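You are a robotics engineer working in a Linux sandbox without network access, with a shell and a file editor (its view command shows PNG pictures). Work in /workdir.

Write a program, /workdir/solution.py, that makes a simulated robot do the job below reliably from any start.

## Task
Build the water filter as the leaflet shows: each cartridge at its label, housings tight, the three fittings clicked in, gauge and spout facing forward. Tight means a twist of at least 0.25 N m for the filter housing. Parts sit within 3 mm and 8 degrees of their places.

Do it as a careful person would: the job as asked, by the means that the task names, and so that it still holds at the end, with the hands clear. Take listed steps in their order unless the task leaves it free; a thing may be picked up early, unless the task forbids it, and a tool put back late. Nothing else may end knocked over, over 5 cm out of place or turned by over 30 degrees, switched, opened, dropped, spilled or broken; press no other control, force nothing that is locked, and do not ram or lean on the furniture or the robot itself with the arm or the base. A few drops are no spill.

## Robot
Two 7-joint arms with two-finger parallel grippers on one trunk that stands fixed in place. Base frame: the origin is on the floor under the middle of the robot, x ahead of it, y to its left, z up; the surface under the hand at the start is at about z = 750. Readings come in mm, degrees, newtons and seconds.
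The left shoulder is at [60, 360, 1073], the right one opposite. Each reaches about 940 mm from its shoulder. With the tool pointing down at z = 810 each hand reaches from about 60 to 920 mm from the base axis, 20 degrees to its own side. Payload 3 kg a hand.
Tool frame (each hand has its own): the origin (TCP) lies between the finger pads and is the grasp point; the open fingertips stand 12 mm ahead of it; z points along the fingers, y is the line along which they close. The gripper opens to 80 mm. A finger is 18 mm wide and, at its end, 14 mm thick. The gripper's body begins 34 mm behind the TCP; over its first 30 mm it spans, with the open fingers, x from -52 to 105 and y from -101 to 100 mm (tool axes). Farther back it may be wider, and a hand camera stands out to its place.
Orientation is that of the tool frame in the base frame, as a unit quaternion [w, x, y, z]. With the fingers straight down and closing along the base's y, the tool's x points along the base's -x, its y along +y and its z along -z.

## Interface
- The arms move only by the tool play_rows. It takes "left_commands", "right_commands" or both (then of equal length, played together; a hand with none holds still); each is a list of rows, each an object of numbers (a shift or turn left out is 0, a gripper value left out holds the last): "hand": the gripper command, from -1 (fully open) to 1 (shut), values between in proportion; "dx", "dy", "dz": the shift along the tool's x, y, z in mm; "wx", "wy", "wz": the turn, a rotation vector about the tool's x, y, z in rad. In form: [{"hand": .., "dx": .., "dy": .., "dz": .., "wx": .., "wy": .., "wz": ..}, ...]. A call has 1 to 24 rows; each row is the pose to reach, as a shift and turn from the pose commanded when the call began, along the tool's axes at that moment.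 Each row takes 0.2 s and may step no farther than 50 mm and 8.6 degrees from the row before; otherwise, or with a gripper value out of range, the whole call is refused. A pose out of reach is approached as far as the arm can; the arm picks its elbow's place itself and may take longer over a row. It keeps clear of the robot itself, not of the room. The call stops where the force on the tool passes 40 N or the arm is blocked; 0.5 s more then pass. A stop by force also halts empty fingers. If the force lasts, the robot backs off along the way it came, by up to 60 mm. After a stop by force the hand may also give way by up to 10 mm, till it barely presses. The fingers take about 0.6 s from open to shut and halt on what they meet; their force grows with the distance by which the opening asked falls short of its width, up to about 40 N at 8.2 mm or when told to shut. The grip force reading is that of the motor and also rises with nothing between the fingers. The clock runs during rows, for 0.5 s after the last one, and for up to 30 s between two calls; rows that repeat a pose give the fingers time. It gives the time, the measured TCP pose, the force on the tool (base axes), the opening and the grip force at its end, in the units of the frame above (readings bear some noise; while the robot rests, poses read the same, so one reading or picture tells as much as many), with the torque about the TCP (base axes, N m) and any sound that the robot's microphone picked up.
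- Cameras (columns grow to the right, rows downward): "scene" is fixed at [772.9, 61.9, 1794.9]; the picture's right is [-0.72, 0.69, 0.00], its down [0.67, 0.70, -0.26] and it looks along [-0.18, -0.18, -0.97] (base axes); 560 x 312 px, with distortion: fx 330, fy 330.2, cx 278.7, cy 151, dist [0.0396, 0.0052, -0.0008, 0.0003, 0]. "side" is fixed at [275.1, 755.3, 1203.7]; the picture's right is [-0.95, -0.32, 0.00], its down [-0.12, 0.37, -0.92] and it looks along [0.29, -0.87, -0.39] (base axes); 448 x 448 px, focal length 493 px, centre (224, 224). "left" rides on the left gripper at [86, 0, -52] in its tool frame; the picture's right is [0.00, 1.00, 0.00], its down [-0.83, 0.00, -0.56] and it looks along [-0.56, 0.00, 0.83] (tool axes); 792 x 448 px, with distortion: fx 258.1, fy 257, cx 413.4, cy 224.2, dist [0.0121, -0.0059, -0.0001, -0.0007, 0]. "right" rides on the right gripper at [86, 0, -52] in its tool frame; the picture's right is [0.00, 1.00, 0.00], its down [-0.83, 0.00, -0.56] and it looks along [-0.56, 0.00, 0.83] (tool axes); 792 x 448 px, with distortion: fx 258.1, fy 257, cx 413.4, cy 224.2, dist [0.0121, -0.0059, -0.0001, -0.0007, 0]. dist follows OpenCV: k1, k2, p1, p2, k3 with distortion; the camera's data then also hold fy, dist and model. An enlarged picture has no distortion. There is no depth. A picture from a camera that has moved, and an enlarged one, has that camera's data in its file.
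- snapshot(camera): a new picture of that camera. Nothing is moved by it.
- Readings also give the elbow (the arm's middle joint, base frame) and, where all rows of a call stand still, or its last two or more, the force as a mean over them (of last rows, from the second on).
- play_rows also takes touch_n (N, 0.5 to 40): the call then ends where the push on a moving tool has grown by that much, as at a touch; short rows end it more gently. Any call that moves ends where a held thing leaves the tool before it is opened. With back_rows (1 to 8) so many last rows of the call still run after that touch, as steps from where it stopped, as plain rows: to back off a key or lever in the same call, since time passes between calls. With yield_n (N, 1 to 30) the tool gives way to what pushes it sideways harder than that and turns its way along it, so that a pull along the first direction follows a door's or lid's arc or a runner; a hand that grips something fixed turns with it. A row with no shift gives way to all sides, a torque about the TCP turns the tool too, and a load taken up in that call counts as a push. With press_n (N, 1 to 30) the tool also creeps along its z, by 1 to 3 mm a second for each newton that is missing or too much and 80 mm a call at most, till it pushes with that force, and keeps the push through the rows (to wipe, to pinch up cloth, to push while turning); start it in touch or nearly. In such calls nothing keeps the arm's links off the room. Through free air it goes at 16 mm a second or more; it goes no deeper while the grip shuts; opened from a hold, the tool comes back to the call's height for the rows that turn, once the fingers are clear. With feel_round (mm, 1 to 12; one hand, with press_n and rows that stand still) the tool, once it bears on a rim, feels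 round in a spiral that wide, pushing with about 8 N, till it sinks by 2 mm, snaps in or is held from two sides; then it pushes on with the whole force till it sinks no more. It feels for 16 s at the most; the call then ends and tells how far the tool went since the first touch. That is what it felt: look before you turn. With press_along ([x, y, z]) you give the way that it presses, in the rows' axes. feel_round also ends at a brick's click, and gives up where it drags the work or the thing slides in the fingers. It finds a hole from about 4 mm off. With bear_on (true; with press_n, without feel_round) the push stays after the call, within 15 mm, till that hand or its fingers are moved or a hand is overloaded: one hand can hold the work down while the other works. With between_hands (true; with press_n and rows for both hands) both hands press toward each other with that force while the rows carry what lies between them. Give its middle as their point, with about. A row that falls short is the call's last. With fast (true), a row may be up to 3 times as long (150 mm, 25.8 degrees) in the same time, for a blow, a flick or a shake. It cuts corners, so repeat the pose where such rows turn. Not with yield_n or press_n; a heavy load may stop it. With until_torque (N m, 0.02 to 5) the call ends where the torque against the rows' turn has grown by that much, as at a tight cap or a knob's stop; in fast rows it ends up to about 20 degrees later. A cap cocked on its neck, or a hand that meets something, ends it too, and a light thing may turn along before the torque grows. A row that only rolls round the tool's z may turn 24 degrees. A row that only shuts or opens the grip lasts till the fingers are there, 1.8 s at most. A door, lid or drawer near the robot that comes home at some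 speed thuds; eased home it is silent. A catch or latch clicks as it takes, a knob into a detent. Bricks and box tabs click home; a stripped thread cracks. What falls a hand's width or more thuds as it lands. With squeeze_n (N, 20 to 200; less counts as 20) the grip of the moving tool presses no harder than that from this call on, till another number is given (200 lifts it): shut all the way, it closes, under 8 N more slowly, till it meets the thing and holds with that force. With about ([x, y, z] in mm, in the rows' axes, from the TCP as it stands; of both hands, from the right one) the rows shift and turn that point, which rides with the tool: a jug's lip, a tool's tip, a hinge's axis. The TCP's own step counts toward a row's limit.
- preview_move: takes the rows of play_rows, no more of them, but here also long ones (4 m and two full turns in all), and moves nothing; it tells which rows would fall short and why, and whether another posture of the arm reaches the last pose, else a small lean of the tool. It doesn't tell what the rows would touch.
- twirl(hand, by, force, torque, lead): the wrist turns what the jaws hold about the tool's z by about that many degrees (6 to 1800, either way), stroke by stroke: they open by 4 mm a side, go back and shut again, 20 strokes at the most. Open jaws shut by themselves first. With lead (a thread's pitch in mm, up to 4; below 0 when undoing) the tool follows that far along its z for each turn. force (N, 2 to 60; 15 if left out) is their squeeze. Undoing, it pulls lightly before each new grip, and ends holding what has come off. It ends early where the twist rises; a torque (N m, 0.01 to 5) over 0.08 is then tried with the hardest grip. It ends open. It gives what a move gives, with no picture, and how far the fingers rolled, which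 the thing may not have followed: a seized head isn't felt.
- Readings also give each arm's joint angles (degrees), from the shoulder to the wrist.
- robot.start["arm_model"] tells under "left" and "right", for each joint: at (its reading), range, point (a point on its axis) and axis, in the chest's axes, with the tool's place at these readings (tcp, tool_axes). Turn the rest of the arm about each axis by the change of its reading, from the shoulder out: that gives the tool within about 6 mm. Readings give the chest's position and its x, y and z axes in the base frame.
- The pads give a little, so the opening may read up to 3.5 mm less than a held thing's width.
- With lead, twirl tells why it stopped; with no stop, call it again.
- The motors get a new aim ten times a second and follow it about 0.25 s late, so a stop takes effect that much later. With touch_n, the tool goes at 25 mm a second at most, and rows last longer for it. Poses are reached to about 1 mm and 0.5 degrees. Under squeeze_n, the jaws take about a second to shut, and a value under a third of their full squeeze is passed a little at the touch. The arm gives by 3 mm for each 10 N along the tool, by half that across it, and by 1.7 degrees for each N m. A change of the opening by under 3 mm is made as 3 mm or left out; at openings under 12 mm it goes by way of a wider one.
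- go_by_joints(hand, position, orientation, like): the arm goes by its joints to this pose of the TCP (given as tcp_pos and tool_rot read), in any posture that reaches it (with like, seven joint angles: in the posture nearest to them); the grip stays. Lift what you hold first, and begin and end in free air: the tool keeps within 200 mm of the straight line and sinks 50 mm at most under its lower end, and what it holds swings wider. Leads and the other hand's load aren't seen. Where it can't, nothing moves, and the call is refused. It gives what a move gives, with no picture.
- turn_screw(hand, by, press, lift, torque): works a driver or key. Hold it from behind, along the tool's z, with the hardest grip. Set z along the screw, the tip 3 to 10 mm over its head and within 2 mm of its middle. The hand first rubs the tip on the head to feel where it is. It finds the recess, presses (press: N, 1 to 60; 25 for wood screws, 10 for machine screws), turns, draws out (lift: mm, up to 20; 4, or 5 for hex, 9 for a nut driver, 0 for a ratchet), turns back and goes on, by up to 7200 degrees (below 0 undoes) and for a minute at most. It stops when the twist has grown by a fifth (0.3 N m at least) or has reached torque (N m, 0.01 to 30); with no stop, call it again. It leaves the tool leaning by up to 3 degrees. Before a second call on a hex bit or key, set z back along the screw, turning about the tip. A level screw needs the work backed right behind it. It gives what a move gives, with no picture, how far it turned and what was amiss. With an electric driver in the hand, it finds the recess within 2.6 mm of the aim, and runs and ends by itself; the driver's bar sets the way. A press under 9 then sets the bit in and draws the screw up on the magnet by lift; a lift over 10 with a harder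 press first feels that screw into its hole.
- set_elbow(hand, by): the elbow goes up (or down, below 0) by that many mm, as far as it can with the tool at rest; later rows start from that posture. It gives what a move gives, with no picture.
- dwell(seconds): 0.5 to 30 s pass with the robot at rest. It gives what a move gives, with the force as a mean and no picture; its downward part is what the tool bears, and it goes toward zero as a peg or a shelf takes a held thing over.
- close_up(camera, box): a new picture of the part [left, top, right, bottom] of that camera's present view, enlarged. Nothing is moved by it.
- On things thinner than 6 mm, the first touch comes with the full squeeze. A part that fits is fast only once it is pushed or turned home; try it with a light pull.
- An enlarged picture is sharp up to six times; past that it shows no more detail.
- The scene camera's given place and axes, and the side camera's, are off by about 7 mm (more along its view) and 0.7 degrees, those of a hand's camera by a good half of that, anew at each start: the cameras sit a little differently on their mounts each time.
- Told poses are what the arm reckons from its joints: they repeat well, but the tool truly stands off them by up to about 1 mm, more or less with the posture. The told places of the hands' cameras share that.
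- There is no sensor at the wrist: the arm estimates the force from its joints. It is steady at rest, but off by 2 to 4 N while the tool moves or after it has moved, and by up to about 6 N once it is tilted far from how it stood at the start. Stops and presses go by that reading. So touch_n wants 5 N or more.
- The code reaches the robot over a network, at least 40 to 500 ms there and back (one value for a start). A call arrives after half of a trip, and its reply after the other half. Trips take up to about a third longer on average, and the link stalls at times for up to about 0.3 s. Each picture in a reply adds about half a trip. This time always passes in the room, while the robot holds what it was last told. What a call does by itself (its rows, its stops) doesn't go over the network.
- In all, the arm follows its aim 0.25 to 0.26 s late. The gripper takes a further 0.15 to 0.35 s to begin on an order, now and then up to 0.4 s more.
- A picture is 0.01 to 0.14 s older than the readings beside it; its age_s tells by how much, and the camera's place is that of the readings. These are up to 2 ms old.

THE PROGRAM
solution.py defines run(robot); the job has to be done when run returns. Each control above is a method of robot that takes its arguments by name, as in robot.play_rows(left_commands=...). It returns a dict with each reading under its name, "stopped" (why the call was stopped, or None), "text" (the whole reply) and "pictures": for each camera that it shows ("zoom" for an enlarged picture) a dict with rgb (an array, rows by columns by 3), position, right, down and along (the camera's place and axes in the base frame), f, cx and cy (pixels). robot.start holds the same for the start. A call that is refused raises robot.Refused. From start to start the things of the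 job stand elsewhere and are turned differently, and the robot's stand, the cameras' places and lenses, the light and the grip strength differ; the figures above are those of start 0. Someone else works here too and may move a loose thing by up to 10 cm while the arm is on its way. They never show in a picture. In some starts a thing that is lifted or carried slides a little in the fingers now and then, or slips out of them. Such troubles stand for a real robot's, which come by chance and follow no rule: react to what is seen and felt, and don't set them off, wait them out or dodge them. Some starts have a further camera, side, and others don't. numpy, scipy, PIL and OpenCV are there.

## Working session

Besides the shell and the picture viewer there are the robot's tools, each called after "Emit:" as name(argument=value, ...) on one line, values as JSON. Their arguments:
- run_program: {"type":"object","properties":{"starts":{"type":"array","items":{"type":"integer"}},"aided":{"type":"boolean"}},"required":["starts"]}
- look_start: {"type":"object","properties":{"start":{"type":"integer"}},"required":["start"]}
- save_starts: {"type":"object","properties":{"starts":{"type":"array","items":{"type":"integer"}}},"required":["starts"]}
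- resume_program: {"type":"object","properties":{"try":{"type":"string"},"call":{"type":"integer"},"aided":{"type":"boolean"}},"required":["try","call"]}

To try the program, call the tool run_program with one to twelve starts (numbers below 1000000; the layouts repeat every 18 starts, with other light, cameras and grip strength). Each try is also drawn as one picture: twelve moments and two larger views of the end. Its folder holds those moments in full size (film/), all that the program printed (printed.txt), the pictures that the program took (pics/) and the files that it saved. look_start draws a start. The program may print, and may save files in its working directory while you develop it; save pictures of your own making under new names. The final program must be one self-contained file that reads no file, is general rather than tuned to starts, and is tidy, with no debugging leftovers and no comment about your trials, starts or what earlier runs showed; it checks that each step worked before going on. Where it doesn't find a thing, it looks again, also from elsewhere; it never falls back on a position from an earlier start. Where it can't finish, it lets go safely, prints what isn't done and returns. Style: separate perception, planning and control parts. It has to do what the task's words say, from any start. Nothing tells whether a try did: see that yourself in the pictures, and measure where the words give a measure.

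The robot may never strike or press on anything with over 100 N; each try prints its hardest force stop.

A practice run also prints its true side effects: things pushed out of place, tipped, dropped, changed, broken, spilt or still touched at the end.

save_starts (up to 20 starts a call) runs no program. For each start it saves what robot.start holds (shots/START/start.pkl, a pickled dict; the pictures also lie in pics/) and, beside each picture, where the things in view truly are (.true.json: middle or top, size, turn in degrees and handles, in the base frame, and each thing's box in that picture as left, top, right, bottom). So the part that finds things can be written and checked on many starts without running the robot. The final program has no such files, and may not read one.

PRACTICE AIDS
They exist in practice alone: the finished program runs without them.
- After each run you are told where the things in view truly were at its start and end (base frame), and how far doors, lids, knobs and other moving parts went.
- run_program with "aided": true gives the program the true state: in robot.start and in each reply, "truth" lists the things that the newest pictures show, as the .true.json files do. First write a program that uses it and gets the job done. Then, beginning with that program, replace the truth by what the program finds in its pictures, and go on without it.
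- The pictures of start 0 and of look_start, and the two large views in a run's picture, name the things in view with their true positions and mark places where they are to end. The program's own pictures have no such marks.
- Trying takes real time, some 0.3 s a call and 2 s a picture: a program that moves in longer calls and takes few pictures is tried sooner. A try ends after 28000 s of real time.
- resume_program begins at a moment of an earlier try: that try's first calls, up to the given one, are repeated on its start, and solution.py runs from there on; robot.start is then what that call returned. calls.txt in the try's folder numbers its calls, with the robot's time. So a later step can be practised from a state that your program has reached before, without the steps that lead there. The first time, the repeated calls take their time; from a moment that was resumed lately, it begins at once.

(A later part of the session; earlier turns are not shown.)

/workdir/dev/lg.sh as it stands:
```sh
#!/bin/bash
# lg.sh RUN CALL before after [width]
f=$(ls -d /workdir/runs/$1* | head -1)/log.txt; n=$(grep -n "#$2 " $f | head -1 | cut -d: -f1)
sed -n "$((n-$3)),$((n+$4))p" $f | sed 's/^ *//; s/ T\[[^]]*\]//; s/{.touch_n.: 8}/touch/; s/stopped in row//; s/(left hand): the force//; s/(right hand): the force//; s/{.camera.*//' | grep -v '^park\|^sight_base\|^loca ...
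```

```bash
cd /workdir; dev/lg.sh 033_start90 255 14 2 230; echo; dev/lg.sh 033_start90 616 8 3 230; echo;  dev/lg.sh 033_start90 638 8 3 230; grep -n "find_parts(gauge" -A2 runs/033_start90/log.txt | grep "gauge\[" | cut -c1-140; grep -n "look_closely(gauge" -A1 runs/033_start90/log.txt | cut -c1-140
```

```text
= Move(housing[570.1, -325.4, 782.5] z[0.15, 0.99, -0.01] yaw-99 s0.55 right cost16.8 slant90 w54 pick[567.2 -344.7 784.7 z[-0.002, -0.01, -1.0] yaw-98.7] drop[590.9 -313.5 784.7 z[0.0, 0.01, -1.0] yaw90.0] stop) cpu7
carry_out(Move(housing[570.1, -325.4, 782.5] z[0.15, 0.99, -0.01] yaw-99 s0.55 right cost16.8 slant90 w54 pick[567.2 -344.7 784.7 z[-0.002, -0.01, -1.0] yaw-98.7] drop[590.9 -313.5 784.7 z[0.0, 0.01, -1.0] yaw90.0] stop))
aim(right, Move(housing[570.1, -325.4, 782.5] z[0.15, 0.99, -0.01] yaw-99 s0.55 right cost16.8 slant90 w54 pick[567.2 -344.7 784.7 z[-0.002, -0.01, -1.0] yaw-98.7] drop[590.9 -313.5 784.7 z[0.0, 0.01, -1.0] yaw90.0] stop))
#248 t386 r 11r dx-67.97 dy46.46 dz210.06 wx0.01 wy0.01 wz-1.42  -> [497.3, -333.8, 868.8] F[-1.0, -3.3, 3.0] w48.7 
#249 t388 r 1r hand-0.65  -> [497.2, -334.0, 868.6] F[-0.3, -2.0, 2.9] w65.8 
#250 close_up pic72 
#251 t389 r 2r dx-0.35 dy-70.04 dz-0.17  -> [565.9, -344.4, 869.7] F[1.4, -0.9, 4.6] w65.8 
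#252 close_up pic73 
look_closely(housing[570.1, -325.4, 782.5] z[0.15, 0.99, -0.01] yaw-99 s0.55)
= housing[571.2, -325.4, 782.7] z[0.16, 0.99, -0.02] yaw-100 s0.39
= [568.1 -344.6 785.1 z[-0.003, -0.019, -1.0] yaw-99.4]
pick_up(right, Move(housing[571.2, -325.4, 782.7] z[0.16, 0.99, -0.02] yaw-100 s0.55 right cost16.8 slant90 w54 pick[567.2 -344.7 784.7 z[-0.002, -0.01, -1.0] yaw-98.7] drop[590.9 -313.5 784.7 z[0.0, 0.01, -1.0] yaw90.0] stop), [5
#253 t390 r 1r dx-0.69 dy-1.03 dz0.04 wy0.01 wz0.01  -> [567.6, -343.6, 869.4] F[-0.3, -0.2, 1.8] w65.8 
#254 t395 r 21r dx-0.88 dy0.07 dz85.12 touch -> [566.8, -344.4, 784.0] F[1.4, -0.5, 1.8] w65.8 
#255 t397 r 1r hand1.00  -> [566.8, -344.3, 784.0] F[1.4, -0.5, 1.7] w0.0 
PRINT Setback: the fingers did not close on the housing.
make_safe()

= True
= Move(gauge[461.8, 220.6, 787.0] z[0.0, 0.0, 1.0] yaw2 s1.00 left cost4.0 slant15 w16 pick[461.8 220.6 806.0 z[0.009, -0.259, -0.966] yaw92.0] drop[679.3 101.7 833.7 z[-0.001, -0.257, -0.966] yaw89.6] GOAL)
carry_out(Move(gauge[461.8, 220.6, 787.0] z[0.0, 0.0, 1.0] yaw2 s1.00 left cost4.0 slant15 w16 pick[461.8 220.6 806.0 z[0.009, -0.259, -0.966] yaw92.0] drop[679.3 101.7 833.7 z[-0.001, -0.257, -0.966] yaw89.6] GOAL))
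aim(left, Move(gauge[461.8, 220.6, 787.0] z[0.0, 0.0, 1.0] yaw2 s1.00 left cost4.0 slant15 w16 pick[461.8 220.6 806.0 z[0.009, -0.259, -0.966] yaw92.0] drop[679.3 101.7 833.7 z[-0.001, -0.257, -0.966] yaw89.6] GOAL))
#612 t1177 l 23r dx-22.12 dy-9.79 dz-73.79 wx-0.81 wy0.42 wz-1.36  -> [531.2, 231.2, 884.3] F[-1.3, 2.2, -0.3] w49.4 
#613 t1178 l 1r hand0.25  -> [531.1, 231.2, 884.3] F[-1.0, 2.3, 0.1] w29.5 
#614 close_up pic127 
#615 t1180 l 2r dx-0.19 dy-69.77 dz-0.14  -> [461.6, 229.4, 883.9] F[-1.6, -1.2, -1.5] w29.5 
#616 close_up pic128 
look_closely(gauge[461.8, 220.6, 787.0] z[0.0, 0.0, 1.0] yaw2 s1.00)
= gauge[468.4, 223.6, 787.0] z[-0.0, -0.0, 1.0] yaw5 s0.19
PRINT Setback: the gauge is not where it was.

= True
= Move(gauge[501.9, 233.2, 768.1] z[-0.32, -0.95, 0.06] yaw-4 s0.33 left cost18.2 slant90 w16 pick[508.7 249.2 773.0 z[-0.216, 0.015, -0.976] yaw71.3] drop[599.0 266.8 769.5 z[-0.01, -0.0, -1.0] yaw-180.0] stop) cpu7
carry_out(Move(gauge[501.9, 233.2, 768.1] z[-0.32, -0.95, 0.06] yaw-4 s0.33 left cost18.2 slant90 w16 pick[508.7 249.2 773.0 z[-0.216, 0.015, -0.976] yaw71.3] drop[599.0 266.8 769.5 z[-0.01, -0.0, -1.0] yaw-180.0] stop))
aim(left, Move(gauge[501.9, 233.2, 768.1] z[-0.32, -0.95, 0.06] yaw-4 s0.33 left cost18.2 slant90 w16 pick[508.7 249.2 773.0 z[-0.216, 0.015, -0.976] yaw71.3] drop[599.0 266.8 769.5 z[-0.01, -0.0, -1.0] yaw-180.0] stop))
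#634 t1243 l 17r dx-151.01 dy-153.60 dz210.33 wx0.20 wy0.16 wz1.89  -> [580.4, 225.2, 869.3] F[0.4, 0.6, -1.6] w29.5 
#635 t1245 l 1r hand0.35  -> [580.4, 225.2, 869.3] F[0.5, 0.4, -1.4] w25.4 
#636 close_up pic134 
#637 t1246 l 2r dx0.58 dy-66.55 dz14.17  -> [516.4, 247.0, 868.9] F[0.4, -3.0, -2.0] w25.4 
#638 close_up pic135 
look_closely(gauge[501.9, 233.2, 768.1] z[-0.32, -0.95, 0.06] yaw-4 s0.33)
= gauge[505.9, 233.9, 763.2] z[-0.5, -0.87, -0.01] yaw-128 s0.15
PRINT Setback: the gauge is not where it was.
83-          gauge[480.8, 253.2, 763.3] z[0.93, -0.38, -0.01] yaw-22 s0.55 cpu6
621-          gauge[480.7, 252.3, 763.3] z[0.92, -0.4, -0.01] yaw-24 s0.67 cpu4
763-          gauge[483.2, 252.2, 763.3] z[0.94, -0.35, -0.01] yaw-21 s0.61 cpu4
1342-          gauge[503.2, 233.5, 763.3] z[-0.27, -0.96, -0.01] yaw-106 s0.39 cpu5
1345-          gauge[501.9, 233.2, 768.1] z[-0.32, -0.95, 0.06] yaw-4 s0.33 cpu16
1402-          gauge[484.7, 209.1, 787.4] z[-0.57, -0.31, -0.76] yaw-155 s0.38 cpu15
1209:    look_closely(gauge[483.2, 252.2, 763.3] z[0.94, -0.35, -0.01] yaw-21 s0.61)
1210-      = gauge[481.1, 252.5, 763.2] z[0.92, -0.39, -0.01] yaw-34 s0.56
--
1247:    look_closely(gauge[616.3, 267.3, 763.3] z[0.5, -0.86, -0.01] yaw-60 s1.00)
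1248-      = gauge[616.5, 266.4, 763.3] z[0.51, -0.86, -0.0] yaw-80 s0.75
--
1308:    look_closely(gauge[461.8, 220.6, 787.0] z[0.0, 0.0, 1.0] yaw2 s1.00)
1309-      = gauge[468.4, 223.6, 787.0] z[-0.0, -0.0, 1.0] yaw5 s0.19
--
1368:    look_closely(gauge[501.9, 233.2, 768.1] z[-0.32, -0.95, 0.06] yaw-4 s0.33)
1369-      = gauge[505.9, 233.9, 763.2] z[-0.5, -0.87, -0.01] yaw-128 s0.15
--
1425:    look_closely(gauge[484.7, 209.1, 787.4] z[-0.57, -0.31, -0.76] yaw-155 s0.38)
1426-      = gauge[486.0, 210.0, 788.6] z[-0.52, -0.3, -0.8] yaw-148 s0.38
--
1462:    look_closely(gauge[615.8, 261.9, 763.3] z[1.0, 0.0, -0.01] yaw0 s1.00)
1463-      = gauge[620.1, 264.3, 762.5] z[1.0, -0.04, 0.06] yaw-130 s0.71
--
1481:    look_closely(gauge[620.1, 264.3, 762.5] z[1.0, -0.04, 0.06] yaw-130 s1.00)
1482-      = gauge[621.2, 264.9, 763.4] z[1.0, -0.06, -0.02] yaw-1 s0.75
--
1519:    look_closely(gauge[616.3, 262.4, 763.3] z[0.5, -0.86, -0.01] yaw-60 s1.00)
1520-      = gauge[615.0, 261.6, 763.1] z[0.48, -0.88, -0.01] yaw-35 s0.75
--
1561:    look_closely(gauge[464.6, 220.4, 787.0] z[0.0, 0.0, 1.0] yaw-0 s1.00)
1562-      = gauge[465.3, 219.6, 787.2] z[0.0, 0.01, 1.0] yaw0 s0.58
```

```bash
cd /workdir && ls && wc -l src/*.py && diff -r src src_v33 && echo same && dev/lg.sh 033_start91 70 6 4
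```

```text
data
dev
old
pics
runs
shots
solution.py
src
src_v24
src_v28
src_v33
start0
  175 src/10_geometry.py
  183 src/20_shapes.py
  179 src/22_kinds.py
  197 src/30_edges.py
  368 src/32_find.py
  276 src/40_plan.py
  193 src/50_control.py
  434 src/60_job.py
 2005 total
same
#68 close_up pic25 
look_closely(ring[495.9, -84.4, 765.0] z[0.0, 0.0, 1.0] yaw-0 s0.77)
= ring[494.8, -85.4, 765.5] z[0.0, -0.0, 1.0] yaw1 s0.93
= [508.0 -108.2 776.1 z[-0.004, 0.001, -1.0] yaw-150.1]
pick_up(right, Move(ring[494.8, -85.4, 765.5] z[0.0, -0.0, 1.0] yaw1 s0.77 right cost0.8 slant0 w4.5 pick[509.0 -107.1 775.7 z[-0.0, -0.0, -1.0] yaw-150.1] drop[666.8 -109.2 807.8 z[-0.001, -0.001, -1
#69 t132 r 1r dx1.27 dy-0.58 dz-0.13  -> [507.8, -107.6, 869.5] F[1.3, -0.1, 0.1] w15.6 
#70 t137 r 23r dx-0.25 dy-0.15 dz96.57 touch -> [507.7, -107.7, 775.2] F[2.2, 0.6, 1.7] w15.6 STOP  23 (right hand): the forc
#71 t138 r 1r dx-0.25 dy0.23 dz-0.70 wz-0.01  -> [507.9, -107.3, 776.0] F[2.1, 0.9, 0.7] w15.6 
#72 t139 r 1r hand1.00  -> [507.9, -107.4, 776.0] F[2.0, 1.0, 0.8] w4.6 
#73 t141 r 4r dx0.03 dy-0.01 dz-16.05 touch -> [508.2, -107.5, 791.3] F[1.2, 0.2, -0.2] w4.6 
set_down(right, [657.8 -84.5 797.0 z[0.001, 0.001, 1.0] yaw-160.0], Goal(ring y0 open 0))
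```

```bash
cd /workdir && cat src/50_control.py
```

```text
# ======================================================================================
# Control
# ======================================================================================

ROW_FIELDS, ROWS_PER_CALL = ("dx", "dy", "dz", "wx", "wy", "wz"), 23
FULLY_OPEN, TOUCH = 80, 8
CAMERA_SPOT = np.array([86.3, 0, -52.4])  # in the tool frame
SERVO_PLAY = np.r_[[0.6] * 3, [0.005] * 3]  # how far a free tool stands off its command


class Setback(Exception):
    """A step went otherwise than planned."""


class Blocked(Setback):
    """A step failed in a way that another grasp or tool pose may avoid."""


def row(step):
    return dict(zip(ROW_FIELDS, np.asarray(step, float).tolist()))


class Arm:
    """One arm with its gripper and its camera."""

    def __init__(self, robot, side):
        self.robot, self.side = robot, side
        self.shoulder = np.add(robot.start["chest position"], robot.start["arm_model"][side]["point"][0])
        self.mount_error, self.reading_errors, self.clicks, self.shut = SAME, [], 0, False
        self.read(robot.start)
        self.lens = self.view(robot.start["pictures"][side])
        self.commanded, self.easy_joints = self.pose, self.joints

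    def read(self, reply):
        def reading(name):
            return np.array(reply[f"{self.side}_{name}"])

        self.reading = reading("tcp_pos")
        self.pose = shift(self.reading - np.median(self.reading_errors or [0], 0))
        self.pose[:3, :3] = Rotation.from_quat(np.roll(reading("tool_rot"), -1)).as_matrix()
        self.force, self.torque, self.joints = reading("ft_force"), reading("ft_torque"), reading("joint angles")
        self.width = float(reading("grip_width"))
        self.clicks += bool(re.search(r"heard:.*(snap|click)", reply["text"]))

    @property
    def height(self):
        return self.pose[2, 3]

    @property
    def roll(self):
        return self.joints[6]

    def command(self, rows, **options):
        """Play rows and tell whether something stopped them."""
        try:
            reply = self.robot.play_rows(**{f"{self.side}_commands": rows}, **options)
        except self.robot.Refused as refusal:
            raise Blocked(f"a move was refused: {refusal}") from refusal
        self.read(reply)
        # Rows count from the commanded pose, which is followed here as far as the readings agree.
        asked = self.commanded @ twist(np.array([rows[-1].get(name, 0.0) for name in ROW_FIELDS]), 0 * Z)
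        play = np.clip(0.7 * untwist(inverse(self.pose) @ asked, 0 * Z), -SERVO_PLAY, SERVO_PLAY)
        self.commanded = self.pose if reply["stopped"] else self.pose @ twist(play, 0 * Z)
        if "left the tool" in (reply["stopped"] or ""):
            raise Setback("a part slipped out of the fingers")
        return bool(reply["stopped"])

    def rows(self, poses):
        steps = [untwist(inverse(self.commanded) @ pose, 0 * Z) for pose in poses]
        for before, step in itertools.pairwise(steps):  # a turn may go on past half a circle
            step[3:] = min(step[3:], step[3:] - 2 * math.pi * unit(step[3:]), key=lambda way: norm(way - before[3:]))
        return [row(step) for step in steps]

    def follow(self, poses, **options):
        """Go through the poses and tell whether something stopped the tool."""
        for first in range(0, len(poses), ROWS_PER_CALL):
            batch = poses[max(first - 1, 0):first + ROWS_PER_CALL]
            if self.command(self.rows(batch), **options):
                return True
            if any(np.greater(gap(self.pose, batch[-1]), (12, 5))):
                raise Blocked(f"the {self.side} arm fell short of its aim")
        return False

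    def fly(self, *legs):
        """Go through free air; the tool lags, so it is given time at each corner."""
        if self.follow([pose for leg in legs for pose in [*leg, leg[-1], leg[-1]]][:-2]):
            raise Blocked(f"the {self.side} arm met something on its way")

    def line(self, target, stride):
        self.fly(straight(self.pose, target, stride))

    def settle(self, target):
        """Go to a nearby pose as exactly as the arm can."""
        for _ in range(3):
            if any(np.greater(gap(self.commanded, target), (0.5, 0.3))):
                self.line(target, 15)

    def feel(self, *targets, slack=3):
        """Go gently through some poses till the tool touches; tell how far short of the last it stopped."""
        path = [pose for a, b in itertools.pairwise([self.pose, *targets]) for pose in straight(a, b, 1.6)]
        for _ in range(4):
            before = self.pose
            touched = self.follow(path[2:-5:3] + path[-5:], touch_n=TOUCH)
            if not touched or gap(self.pose, path[-1])[0] < slack or gap(self.pose, before)[0] < 1.5:
                break
            path = path[np.argmin([gap(self.pose, pose)[0] for pose in path]):]
        return gap(self.pose, path[-1])[0]

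    def lift(self, height, stride):
        """Pull gently upward and tell whether what the fingers hold came along."""
        return not self.follow(straight(self.pose, shift(height * Z) @ self.pose, stride), touch_n=TOUCH)

    def feel_round(self):
        """Let a part that bears on a rim find its way in."""
        self.command([{"dz": 0}] * 4, press_n=10, feel_round=4, press_along=(-self.pose[2, :3]).tolist())

    def push_down(self):
        """Push straight down, harder and harder, till it clicks; then ease off."""
        down, free, top, clicks, pushed = -self.pose[2, :3], self.force[2], self.height, self.clicks, 0
        while self.clicks == clicks and pushed < 30 and self.force[2] - free < 31:
            pushed += 2
            if self.command([row(down), row(2 * down)]):
                return
        self.command([row(down * (top - self.height - pushed))])

    def spin(self, axis, degrees, pitch, step, **options):
        """Turn clockwise about an upward axis (tool frame) through the TCP, sinking by a thread's pitch."""
        count = math.ceil(abs(degrees) / step)
        for first in range(0, count, ROWS_PER_CALL):
            angles = np.arange(1, min(ROWS_PER_CALL, count - first) + 1) * degrees / count
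            if self.command([row(np.r_[-axis * pitch * angle / 360, -axis * math.radians(angle)])
                             for angle in angles], **options):
                return True
        return False

    def wring(self, axis, torque):
        """Turn on clockwise by small steps till the twist is there."""
        for _ in range(12):
            if self.torque[2] < torque:
                self.spin(axis, 1.3, 0, 2)

    def open_to(self, opening):
        if self.shut or abs(self.width - opening) > 1:
            self.shut = False
            self.command([{"hand": max(1 - 2 * opening / FULLY_OPEN, -1)}])

    def grip(self):
        self.shut = True
        self.command([{"hand": 1}])

    def release_ring(self, outward):
        """Open a little while shifting outward, as the finger inside the ring has little room."""
        self.shut = False
        self.command([{"hand": 0.7, "dy": outward}, {"dy": 2 * outward}, {"dy": 2 * outward}])

    def unwind(self, tool):
        """Go to a pose in free air with the joints much as they stood at the start."""
        with contextlib.suppress(self.robot.Refused):
            self.read(self.robot.go_by_joints(
                hand=self.side, position=place(tool).tolist(), like=self.easy_joints.tolist(),
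                orientation=np.roll(Rotation.from_matrix(tool[:3, :3]).as_quat(), 1).tolist()))
            self.commanded = self.pose

    def shortfall(self, poses):
        """The index of the first of these poses that the arm would not reach, or None."""
        preview = self.robot.preview_move(**{f"{self.side}_commands": self.rows(poses)})
        short = re.search(r"fall short\D*(\d+)", preview["text"])
        return int(short[1]) - 1 if short else None

    def view(self, picture):
        """Prepare a picture; the place of its camera also tells the TCP better than its own reading."""
        self.pose = shift(picture["position"] - carry(self.pose, CAMERA_SPOT)) @ self.pose
        self.reading_errors.append(self.reading - place(self.pose))
        tips = [(self.width / 2 + 7.5) * side * Y for side in (1, -1)]
        fingers = [Rod(tip + 12 * Z, tip - 12 * Z, 11) for tip in tips]
        fingers += [Rod(tip - 12 * Z, tip + 14 * unit(tip) - 36 * Z, 13) for tip in tips]
        return View(picture, self.pose, self.mount_error, [finger.at(self.pose) for finger in fingers])

    def snapshot(self):
        return self.view(self.robot.snapshot(camera=self.side)["pictures"][self.side])

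    def zoom(self, points, margin=0):
        """An enlarged picture that holds these points and a margin as far as the camera sees them."""
        self.lens.tool = self.pose
        self.lens.remount(self.mount_error)
        points = np.vstack([points + margin * corner for corner in lattice(*[(-0.7, 0.7)] * 3)])
        pixels, size = np.clip(self.lens.project(points)[0], 0, self.lens.size), self.lens.size
        half = size / 2 * np.clip((np.ptp(pixels, axis=0) / size).max(), 1 / 6, 1)
        middle = np.clip((pixels.min(0) + pixels.max(0)) / 2, half, size - half)
        box = np.r_[middle - half, middle + half].round().astype(int).tolist()
        return self.view(self.robot.close_up(camera=self.side, box=box)["pictures"]["zoom"])
```

```bash
cd /workdir && cat src/60_job.py
```

```text
# ======================================================================================
# The job
# ======================================================================================

PARKING = {side: shift(430, 380 * sign, 1080) @ DOWN for side, sign in SIDES.items()}
LOOKOUTS = {"left": [(-90, 0), (-90, 260), (50, 230)], "right": [(-90, -260), (50, -240)]}
LOOKOUT_HEIGHT = 255
THREAD_PITCH, THREAD_TURN = 2.5, 1080
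TIGHT = 0.35  # N m, with a margin for the error of the reading
MOST_ROUNDS, MOST_SETBACKS = 120, 8  # setbacks count for as long as no further part gets done

Load = namedtuple("Load", "move hold")  # hold is the carried part's pose in the tool frame


class Job:
    """The leaflet's steps, each made of looking, planning, moving and checking."""

    def __init__(self, robot):
        self.arms = {side: Arm(robot, side) for side in SIDES}
        self.planner = Planner({side: arm.shoulder for side, arm in self.arms.items()})
        self.world, self.load, self.surveys = None, None, 0

    # ---- getting about

    def travel(self, arm, target):
        if target is not PARKING[arm.side]:
            self.make_way(arm)
        points = hand_outline(5 * math.ceil(arm.width / 5))[0]
        loaded = self.load is not None and self.load.move.side == arm.side
        if loaded:
            points = np.vstack([points, carry(self.load.hold, self.load.move.part.kind.outline)])
        relief = Relief(self.world.bench.solids(self.world.parts()))
        arm.fly(*route(arm.shoulder, arm.pose, arm.roll, target, points, relief, loaded))

    def park(self, arm):
        if gap(arm.pose, PARKING[arm.side])[0] > 30:
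            self.travel(arm, PARKING[arm.side])
            if np.abs(arm.joints - arm.easy_joints)[[2, 4]].max() > 35:
                arm.unwind(PARKING[arm.side])

    def make_way(self, arm):
        for other in self.arms.values():
            if other is not arm:
                self.park(other)

    def in_reach(self, arm, tools):
        """Whether the robot's own preview finds that the arm can go through these tool poses."""
        self.make_way(arm)
        above = at_height(tools[0], max(tools[0][2, 3], 900))
        way = glide(arm.shoulder, arm.pose, arm.roll, above, 44)[::-5][::-1]
        short = arm.shortfall([*way, *tools])
        if short is not None:
            self.planner.shunned.append((arm.side, tools[np.clip(short - len(way), 0, len(tools) - 1)]))
        return short is None

    @contextlib.contextmanager
    def trying(self, arm, tool):
        """Have the planner shun a tool pose if what is done at it gets blocked."""
        try:
            yield
        except Blocked:
            self.planner.shunned.append((arm.side, tool))
            raise

    # ---- looking

    def find_bench(self):
        for yaw in (None, 0, 30, -30):
            for arm in self.arms.values() if yaw is not None else ():
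                arm.fly(glide(arm.shoulder, arm.pose, arm.roll, PARKING[arm.side] @ turn(Z, yaw), 44)[1:])
            views = [arm.snapshot() for arm in self.arms.values()]
            board = find_board(views)
            base = find_base(views, board.pose)
            if board.score > BOARD.likely and base.score > BASE.likely:
                return Bench(board.pose, base.pose)
        raise Setback("the base is not to be seen")

    def calibrate(self, arm):
        """Learn how the hand's camera sits, from pictures of the base."""
        def picture(x, y, z, yaw, lean):
            tool = bench.base @ shift(x, y * sign, z) @ turn(Z, yaw * sign) @ turn(Y, -lean) @ DOWN
            self.travel(arm, within_reach(arm.shoulder, tool))
            return arm.zoom(carry(bench.base, lattice((-65, 35), (-150, 150), (0, 30))))

        bench, sign = self.world.bench, SIDES[arm.side]
        for z in (170, 195):
            arm.mount_error = SAME
            rolled = [picture(-86, 60, z, yaw * sign - 12, 0) for yaw in (-80, 0, 80)]
            tilted = [[picture(-130, 120, z, -35, 22)], [picture(-40, -20, z + 20, 10, -15)]]
            mount_error, base = calibrate([rolled, *tilted], bench.base)
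            if base.score > 0.5:
                arm.mount_error, bench.base = mount_error, level(base.pose)
                return
            bench.base = find_base([arm.snapshot()], bench.board).pose
        raise Setback(f"the {arm.side} camera does not show the base clearly")

    def overview(self, arm):
        """Pictures of the arm's side of the board, from other places at each survey."""
        views, yaw = [], (0, 25, -25)[self.surveys % 3]
        for x, y in LOOKOUTS[arm.side]:
            tool = self.world.bench.board @ shift(x, y - 2 * yaw, LOOKOUT_HEIGHT) @ turn(Z, yaw) @ DOWN
            self.travel(arm, within_reach(arm.shoulder, tool))
            views.append(arm.snapshot())
        return views

    def survey(self):
        """Look over the whole bench; the first time, also calibrate the cameras and read the labels."""
        first, views = self.surveys == 0, []
        if first:
            self.world = World(self.find_bench(), leaflet_steps(CARTRIDGES))
        for arm in self.arms.values():
            if first:
                self.calibrate(arm)
            views += self.overview(arm)
        if first:
            self.world.steps = leaflet_steps(read_labels(views, self.world.bench.base))
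        self.world.take_stock(views)
        self.surveys += 1

    def sight_base(self, arm, spot, blockers=()):
        """Refit the base to a picture of the part of it around a spot (base frame)."""
        bench = self.world.bench
        region = np.clip(spot + lattice((-70, 50), (-110, 110), (0, 60)), (-70, -155, 0), (35, 155, 60))
        base = locate(assembly(self.world.goals), bench.base, spot, arm.zoom(carry(bench.base, region)), blockers, 0.5)
        if base.score < BASE.likely:
            raise Setback("the base is not where it was")
        bench.base = base.pose

    # ---- moving one part

    def choose_move(self, goals):
        """The next move toward the first of these goals that allows one."""
        world = self.world
        for goal in goals:
            in_the_way = world.in_the_way(goal)
            parts = [part for part in world.loose if part.kind is goal.kind and set(in_the_way) <= {part}]
            for _ in range(4 if parts else 0):
                move = min((self.planner.next_move(part, goal, world.bench, world.parts(but=part)) for part in parts),
                           key=lambda option: option.cost)
                if np.isinf(move.cost):
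                    break
                if all(self.in_reach(self.arms[move.side], [tool]) for tool in (move.pick, move.drop)):
                    return move
        raise Setback(f"no {goals[0].kind.name} is seen where a hand can take it")

    def aim(self, arm, move):
        """Look at the part from above; the tool pose that takes it, or None if the move needs a new plan."""
        part, world = move.part, self.world
        above, views = shift(45 * Z) @ run_up(move.pick), []
        for tool in (beside(arm.shoulder, above), above):
            self.travel(arm, tool)
            arm.open_to(move.grasp.opening)
            views.append(arm.zoom(part.outline, 14))
        seen = look_closely(part, views, world.bench, world.blockers(but=part))
        if seen.score < part.kind.shape.likely:
            world.doubted.append(part)
            raise Setback(f"the {part.kind.name} is not where it was")
        believed, part.pose = part.pose, seen.pose
        if apart(part.kind, believed, seen.pose) > 6:
            return None
        if part.kind.round:
            slide = shift(part.middle - carry(believed, part.kind.middle))
            return around(part.middle, tilt(believed[:3, 2], seen.pose[:3, 2])) @ slide @ move.pick
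        return seen.pose @ inverse(believed) @ move.pick

    def pick_up(self, arm, move, tool):
        part, grasp = move.part, move.grasp
        probe = 2.5 * (grasp.width == RING_WALL)  # a ring is pinched just over the top that it lies on
        arm.settle(at_height(run_up(tool), arm.height))
        if arm.feel(run_up(tool), shift(-probe * Z) @ tool, slack=3 + probe) > 3 + probe:
            raise Blocked(f"the fingers met something beside the {part.kind.name}")
        arm.settle(at_height(tool, arm.height + 0.7 if probe else max(arm.height, tool[2, 3])))
        arm.grip()
        if abs(arm.width - grasp.width) > 2.5:
            raise Blocked(f"the fingers did not close on the {part.kind.name}")
        hold = inverse(arm.pose) @ tool @ inverse(grasp.pose)
        hold[1, 3] = inverse(grasp.pose)[1, 3]  # the fingers centre what they close on
        if not any(arm.lift(16, 4) for _ in range(2)):
            raise Blocked(f"the {part.kind.name} does not come free")
        self.world.loose.remove(part)
        self.load = Load(move._replace(pick=tool), hold)

    def holds(self, arm):
        return self.load is not None and arm.shut and abs(arm.width - self.load.move.grasp.width) < 3.5

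    def sight_target(self, arm, target, goal):
        """Look at the held part and at where it goes; the part's pose there, as now seen."""
        (move, hold), bench = self.load, self.world.bench
        kind, tool = move.part.kind, target @ inverse(hold)
        self.travel(arm, within_reach(arm.shoulder, shift(20 * Z - 25 * unit(tool[:3, 0] * (1, 1, 0))) @ tool))
        if not self.holds(arm):
            raise Setback(f"the {kind.name} is no longer in the fingers")
        held = look_at_held(kind, hold, move.pick, arm.zoom(carry(arm.pose @ hold, kind.outline), 10))
        self.load = Load(move, held.pose)
        blockers = Part(kind, arm.pose @ held.pose).solids
        if goal:
            before = bench.base
            self.sight_base(arm, goal.spot, blockers)
            return bench.base @ inverse(before) @ target
        if in_holder(kind, target):
            holder = shift(place(target) - place(kind.rests[0]))
            seen = locate(HOLDER, holder, 0 * Z, arm.zoom(place(holder)[None], 40), blockers, 0.1)
            return seen.pose @ inverse(holder) @ target if seen.score > HOLDER.likely else target
        return target

    def face_forward(self, arm, target):
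        """Turn a spout that stands in its port the right way, as it is fast once it has clicked."""
        kind = self.load.move.part.kind
        for _ in range(3 if kind is SPOUT else 0):
            standing = at_height(target, (arm.pose @ self.load.hold)[2, 3])
            seen = look_at_facing(kind, standing, arm.zoom(carry(standing, kind.outline), 15), self.world.blockers())
            askew = wrapped(heading(seen.pose[:3, 0]) - heading(target[:3, 0]))
            if seen.score < kind.shape.likely or abs(askew) < 2.5:
                return
            arm.line(around(place(target), turn(Z, -askew)) @ arm.commanded, 3)

    def set_down(self, arm, target, goal=None):
        """Lower the held part onto or into its target; a fitting is pushed into its port till it clicks."""
        kind, clicks = self.load.move.part.kind, arm.clicks
        guided, latching = goal or in_holder(kind, target), goal and kind.stem
        play = goal.play if goal else 6 if guided else 14
        for attempt in range(3):
            target = self.sight_target(arm, target, goal)
            tool = target @ inverse(self.load.hold)
            arm.settle(at_height(tool, arm.height))
            arm.feel(shift(-6 * Z) @ tool, slack=6 + play / 2)
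            if guided and kind is not RINGS and arm.height > tool[2, 3] + (0 if attempt else play):
                arm.feel_round()
                arm.feel(at_height(arm.pose, tool[2, 3] - 6), slack=6 + play / 2)
            landed = arm.height < tool[2, 3] + play
            if landed and latching and arm.clicks == clicks:
                self.face_forward(arm, target)
                arm.push_down()
            if landed and (not latching or arm.clicks > clicks or not arm.lift(8, 1.5)):
                return
        raise Blocked(f"the {kind.name} does not go into its place")

    def let_go(self, arm, goal=None):
        """Open the hand and back away from the part, which is now on its seat or loose."""
        (move, hold), self.load = self.load, None
        kind = move.part.kind
        if goal:
            goal.state, goal.turned = DONE if kind.stem else PLACED, 0
        else:
            self.world.loose.append(Part(kind, self.world.bench.levelled(kind, arm.pose @ hold)))
        if move.grasp.width == RING_WALL:
            arm.release_ring(-np.sign(hold[1, 3]))
        else:
            arm.open_to(move.grasp.opening)
        arm.line(run_up(arm.pose), 12)

    def carry_out(self, move):
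        arm = self.arms[move.side]
        with self.trying(arm, move.pick):
            tool = self.aim(arm, move)
            if tool is None:
                return
            self.pick_up(arm, move, tool)
        with self.trying(arm, move.drop):
            self.set_down(arm, move.drop @ inverse(move.grasp.pose), move.goal)
            self.let_go(arm, move.goal)
            if move.goal and move.goal.state == PLACED and move.part.kind is not HOUSINGS:
                self.finish(arm, move.goal)

    # ---- making parts fast

    def finish(self, arm, goal):
        """Press a ring down, and see that the part is at home; the hand is over the seat."""
        world = self.world
        if goal.kind is RINGS:
            self.press_ring(arm, goal)
        self.travel(arm, shift(30 * Z) @ arm.pose)
        self.sight_base(arm, goal.spot, goal.part(world.bench.base).solids)
        home = goal.pose(world.bench.base, goal.home)
        seen = look_at_seated(goal.kind, home, arm.zoom(carry(home, goal.kind.outline), 12), world.blockers(but=goal))
        if seen.score < goal.kind.shape.likely or apart(goal.kind, seen.pose, home) > 3.5:
            goal.state = OPEN
            world.loose.append(Part(goal.kind, *seen))
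            raise Blocked(f"the {goal.kind.name} is not seated")
        goal.state = DONE

    def revisit(self, goal):
        """Bring a hand over a part that is on its seat, and finish it."""
        costs, tools = self.planner.seatings(goal, self.world.bench, self.world.parts(but=goal))
        if np.isinf(costs.min()):
            raise Setback(f"no hand gets to the {goal.kind.name} on its seat")
        best = np.unravel_index(costs.argmin(), costs.shape)
        arm = self.arms[list(SIDES)[best[0]]]
        with self.trying(arm, tools[best]):
            self.travel(arm, run_up(tools[best]))
            self.sight_base(arm, goal.spot, goal.part(self.world.bench.base).solids)
            self.finish(arm, goal)

    def press_ring(self, arm, goal):
        """Push a ring down its boss with both fingertips."""
        slant = angle_between(arm.pose[:3, 2], -Z)
        tips = place(goal.pose(self.world.bench.base, goal.home + 2.2 + fingertip_depth(slant)))
        tool = shift(tips - place(arm.pose)) @ arm.pose
        arm.settle(at_height(tool, arm.height))
        arm.open_to(49)
        arm.feel(shift(-3 * Z) @ tool, slack=4.5)

    def choose_stroke(self, goal):
        world = self.world
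        home = goal.pose(world.bench.base, goal.home)
        relief = Relief(world.bench.solids([part for part in world.parts()
                                            if norm((part.middle - place(home))[:2]) > 20]))
        for _ in range(4):
            stroke = self.planner.screw_stroke(home, relief)
            if np.isinf(stroke.cost):
                break
            angles = spaced(0, stroke.sweep, 25)
            if self.in_reach(self.arms[stroke.side], [home @ turn(Z, -angle) @ stroke.start for angle in angles]):
                return stroke
        raise Setback("no hand can turn the housing")

    def screw(self, arm, goal, stroke):
        """Grip the housing, turn it by one stroke and let go; tell whether it is tight."""
        axis, start = stroke.grasp.pose[2, :3], arm.pose
        quick = 7.5 if stroke.grasp.slant else 20
        arm.grip()
        if abs(arm.width - stroke.grasp.width) > 2.5:
            goal.state = OPEN if arm.width < 50 else PLACED
            raise Blocked("the housing is not between the fingers")
        brisk = float(np.clip(THREAD_TURN - 180 - goal.turned, 0, stroke.sweep))
        resists = (arm.spin(axis, brisk, THREAD_PITCH, quick, until_torque=0.6)
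                   or arm.spin(axis, stroke.sweep - brisk, THREAD_PITCH, 4, until_torque=0.45))
        if resists:
            arm.wring(axis, TIGHT + 0.25)
        swept = wrapped(heading(start[:3, 1]) - heading(arm.pose[:3, 1]), 150)
        goal.turned += max(swept, 20)
        loaded = arm.torque[2]
        arm.open_to(stroke.grasp.opening - 4)
        if resists and loaded - arm.torque[2] > TIGHT:
            return True
        arm.spin(axis, -swept, THREAD_PITCH, quick)
        return False

    def tighten(self, goal):
        """Screw a housing down its whole thread till it is tight."""
        stroke, bench = self.choose_stroke(goal), self.world.bench
        arm = self.arms[stroke.side]
        start = goal.pose(bench.base, goal.home + 2) @ stroke.start
        with self.trying(arm, start):
            self.travel(arm, shift(50 * Z) @ around(carry(bench.base, goal.spot), turn(Z, -stroke.sweep / 2)) @ start)
            arm.open_to(stroke.grasp.opening - 4)
            self.sight_base(arm, goal.spot, goal.part(bench.base).solids)
            start = goal.pose(bench.base, goal.home + 2) @ stroke.start
            self.travel(arm, start)
            arm.settle(at_height(start, arm.height))
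            if arm.feel(start) > 3:
                raise Blocked("the fingers met the housing's top")
            while goal.turned < 1.6 * THREAD_TURN:
                arm.settle(start)
                if self.screw(arm, goal, stroke):
                    arm.line(shift(40 * Z) @ arm.pose, 12)
                    goal.state = DONE
                    return
        goal.state = OPEN
        raise Setback("the housing does not get tight")

    # ---- the whole

    def put_back(self, arm):
        move = self.load.move
        try:
            self.set_down(arm, move.pick @ inverse(move.grasp.pose))
        except Setback:
            if not self.holds(arm):
                raise
            self.travel(arm, move.pick)
            arm.settle(at_height(move.pick, arm.height))
            arm.feel(shift(-3 * Z) @ move.pick, slack=6)
        self.let_go(arm)

    def make_safe(self):
        """Put down whatever a hand holds and take both hands clear."""
        if self.load and self.holds(self.arms[self.load.move.side]):
            self.put_back(self.arms[self.load.move.side])
        self.load = None
        for arm in self.arms.values():
            if arm.shut:
                arm.open_to(arm.width + 12)
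            if arm.height < 940:
                arm.line(at_height(arm.pose, 945), 20)
        for arm in self.arms.values() if self.world else ():
            try:
                self.park(arm)
            except Blocked:
                arm.unwind(PARKING[arm.side])

    def advance(self):
        """Do the next thing that the leaflet asks for."""
        goals = self.world.due()
        placed = next((goal for goal in goals if goal.state == PLACED), None)
        if placed is None:
            self.carry_out(self.choose_move(goals))
        elif placed.kind is HOUSINGS:
            self.tighten(placed)
        else:
            self.revisit(placed)

    def build(self):
        """Work through the leaflet; after a setback, make safe and look over the bench again."""
        setbacks, unsure = Counter(), True
        for _ in range(MOST_ROUNDS):
            try:
                if unsure:
                    self.make_safe()
                    self.survey()
                    unsure = False
                if not self.world.due():
                    return
                self.advance()
            except Setback as setback:
                print(f"Setback: {setback}.")
                setbacks[len(self.missing())] += 1
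                if max(setbacks.values()) > MOST_SETBACKS:
                    return
                unsure = True

    def missing(self):
        goals = self.world.goals if self.world else itertools.chain(*leaflet_steps(CARTRIDGES))
        return [goal.kind.name for goal in goals if goal.state != DONE]


def run(robot):
    job = Job(robot)
    job.build()
    for _ in range(2):
        with contextlib.suppress(Setback):
            job.make_safe()
    print(f"Not done: {', '.join(job.missing())}." if job.missing() else "The water filter is built.")
```

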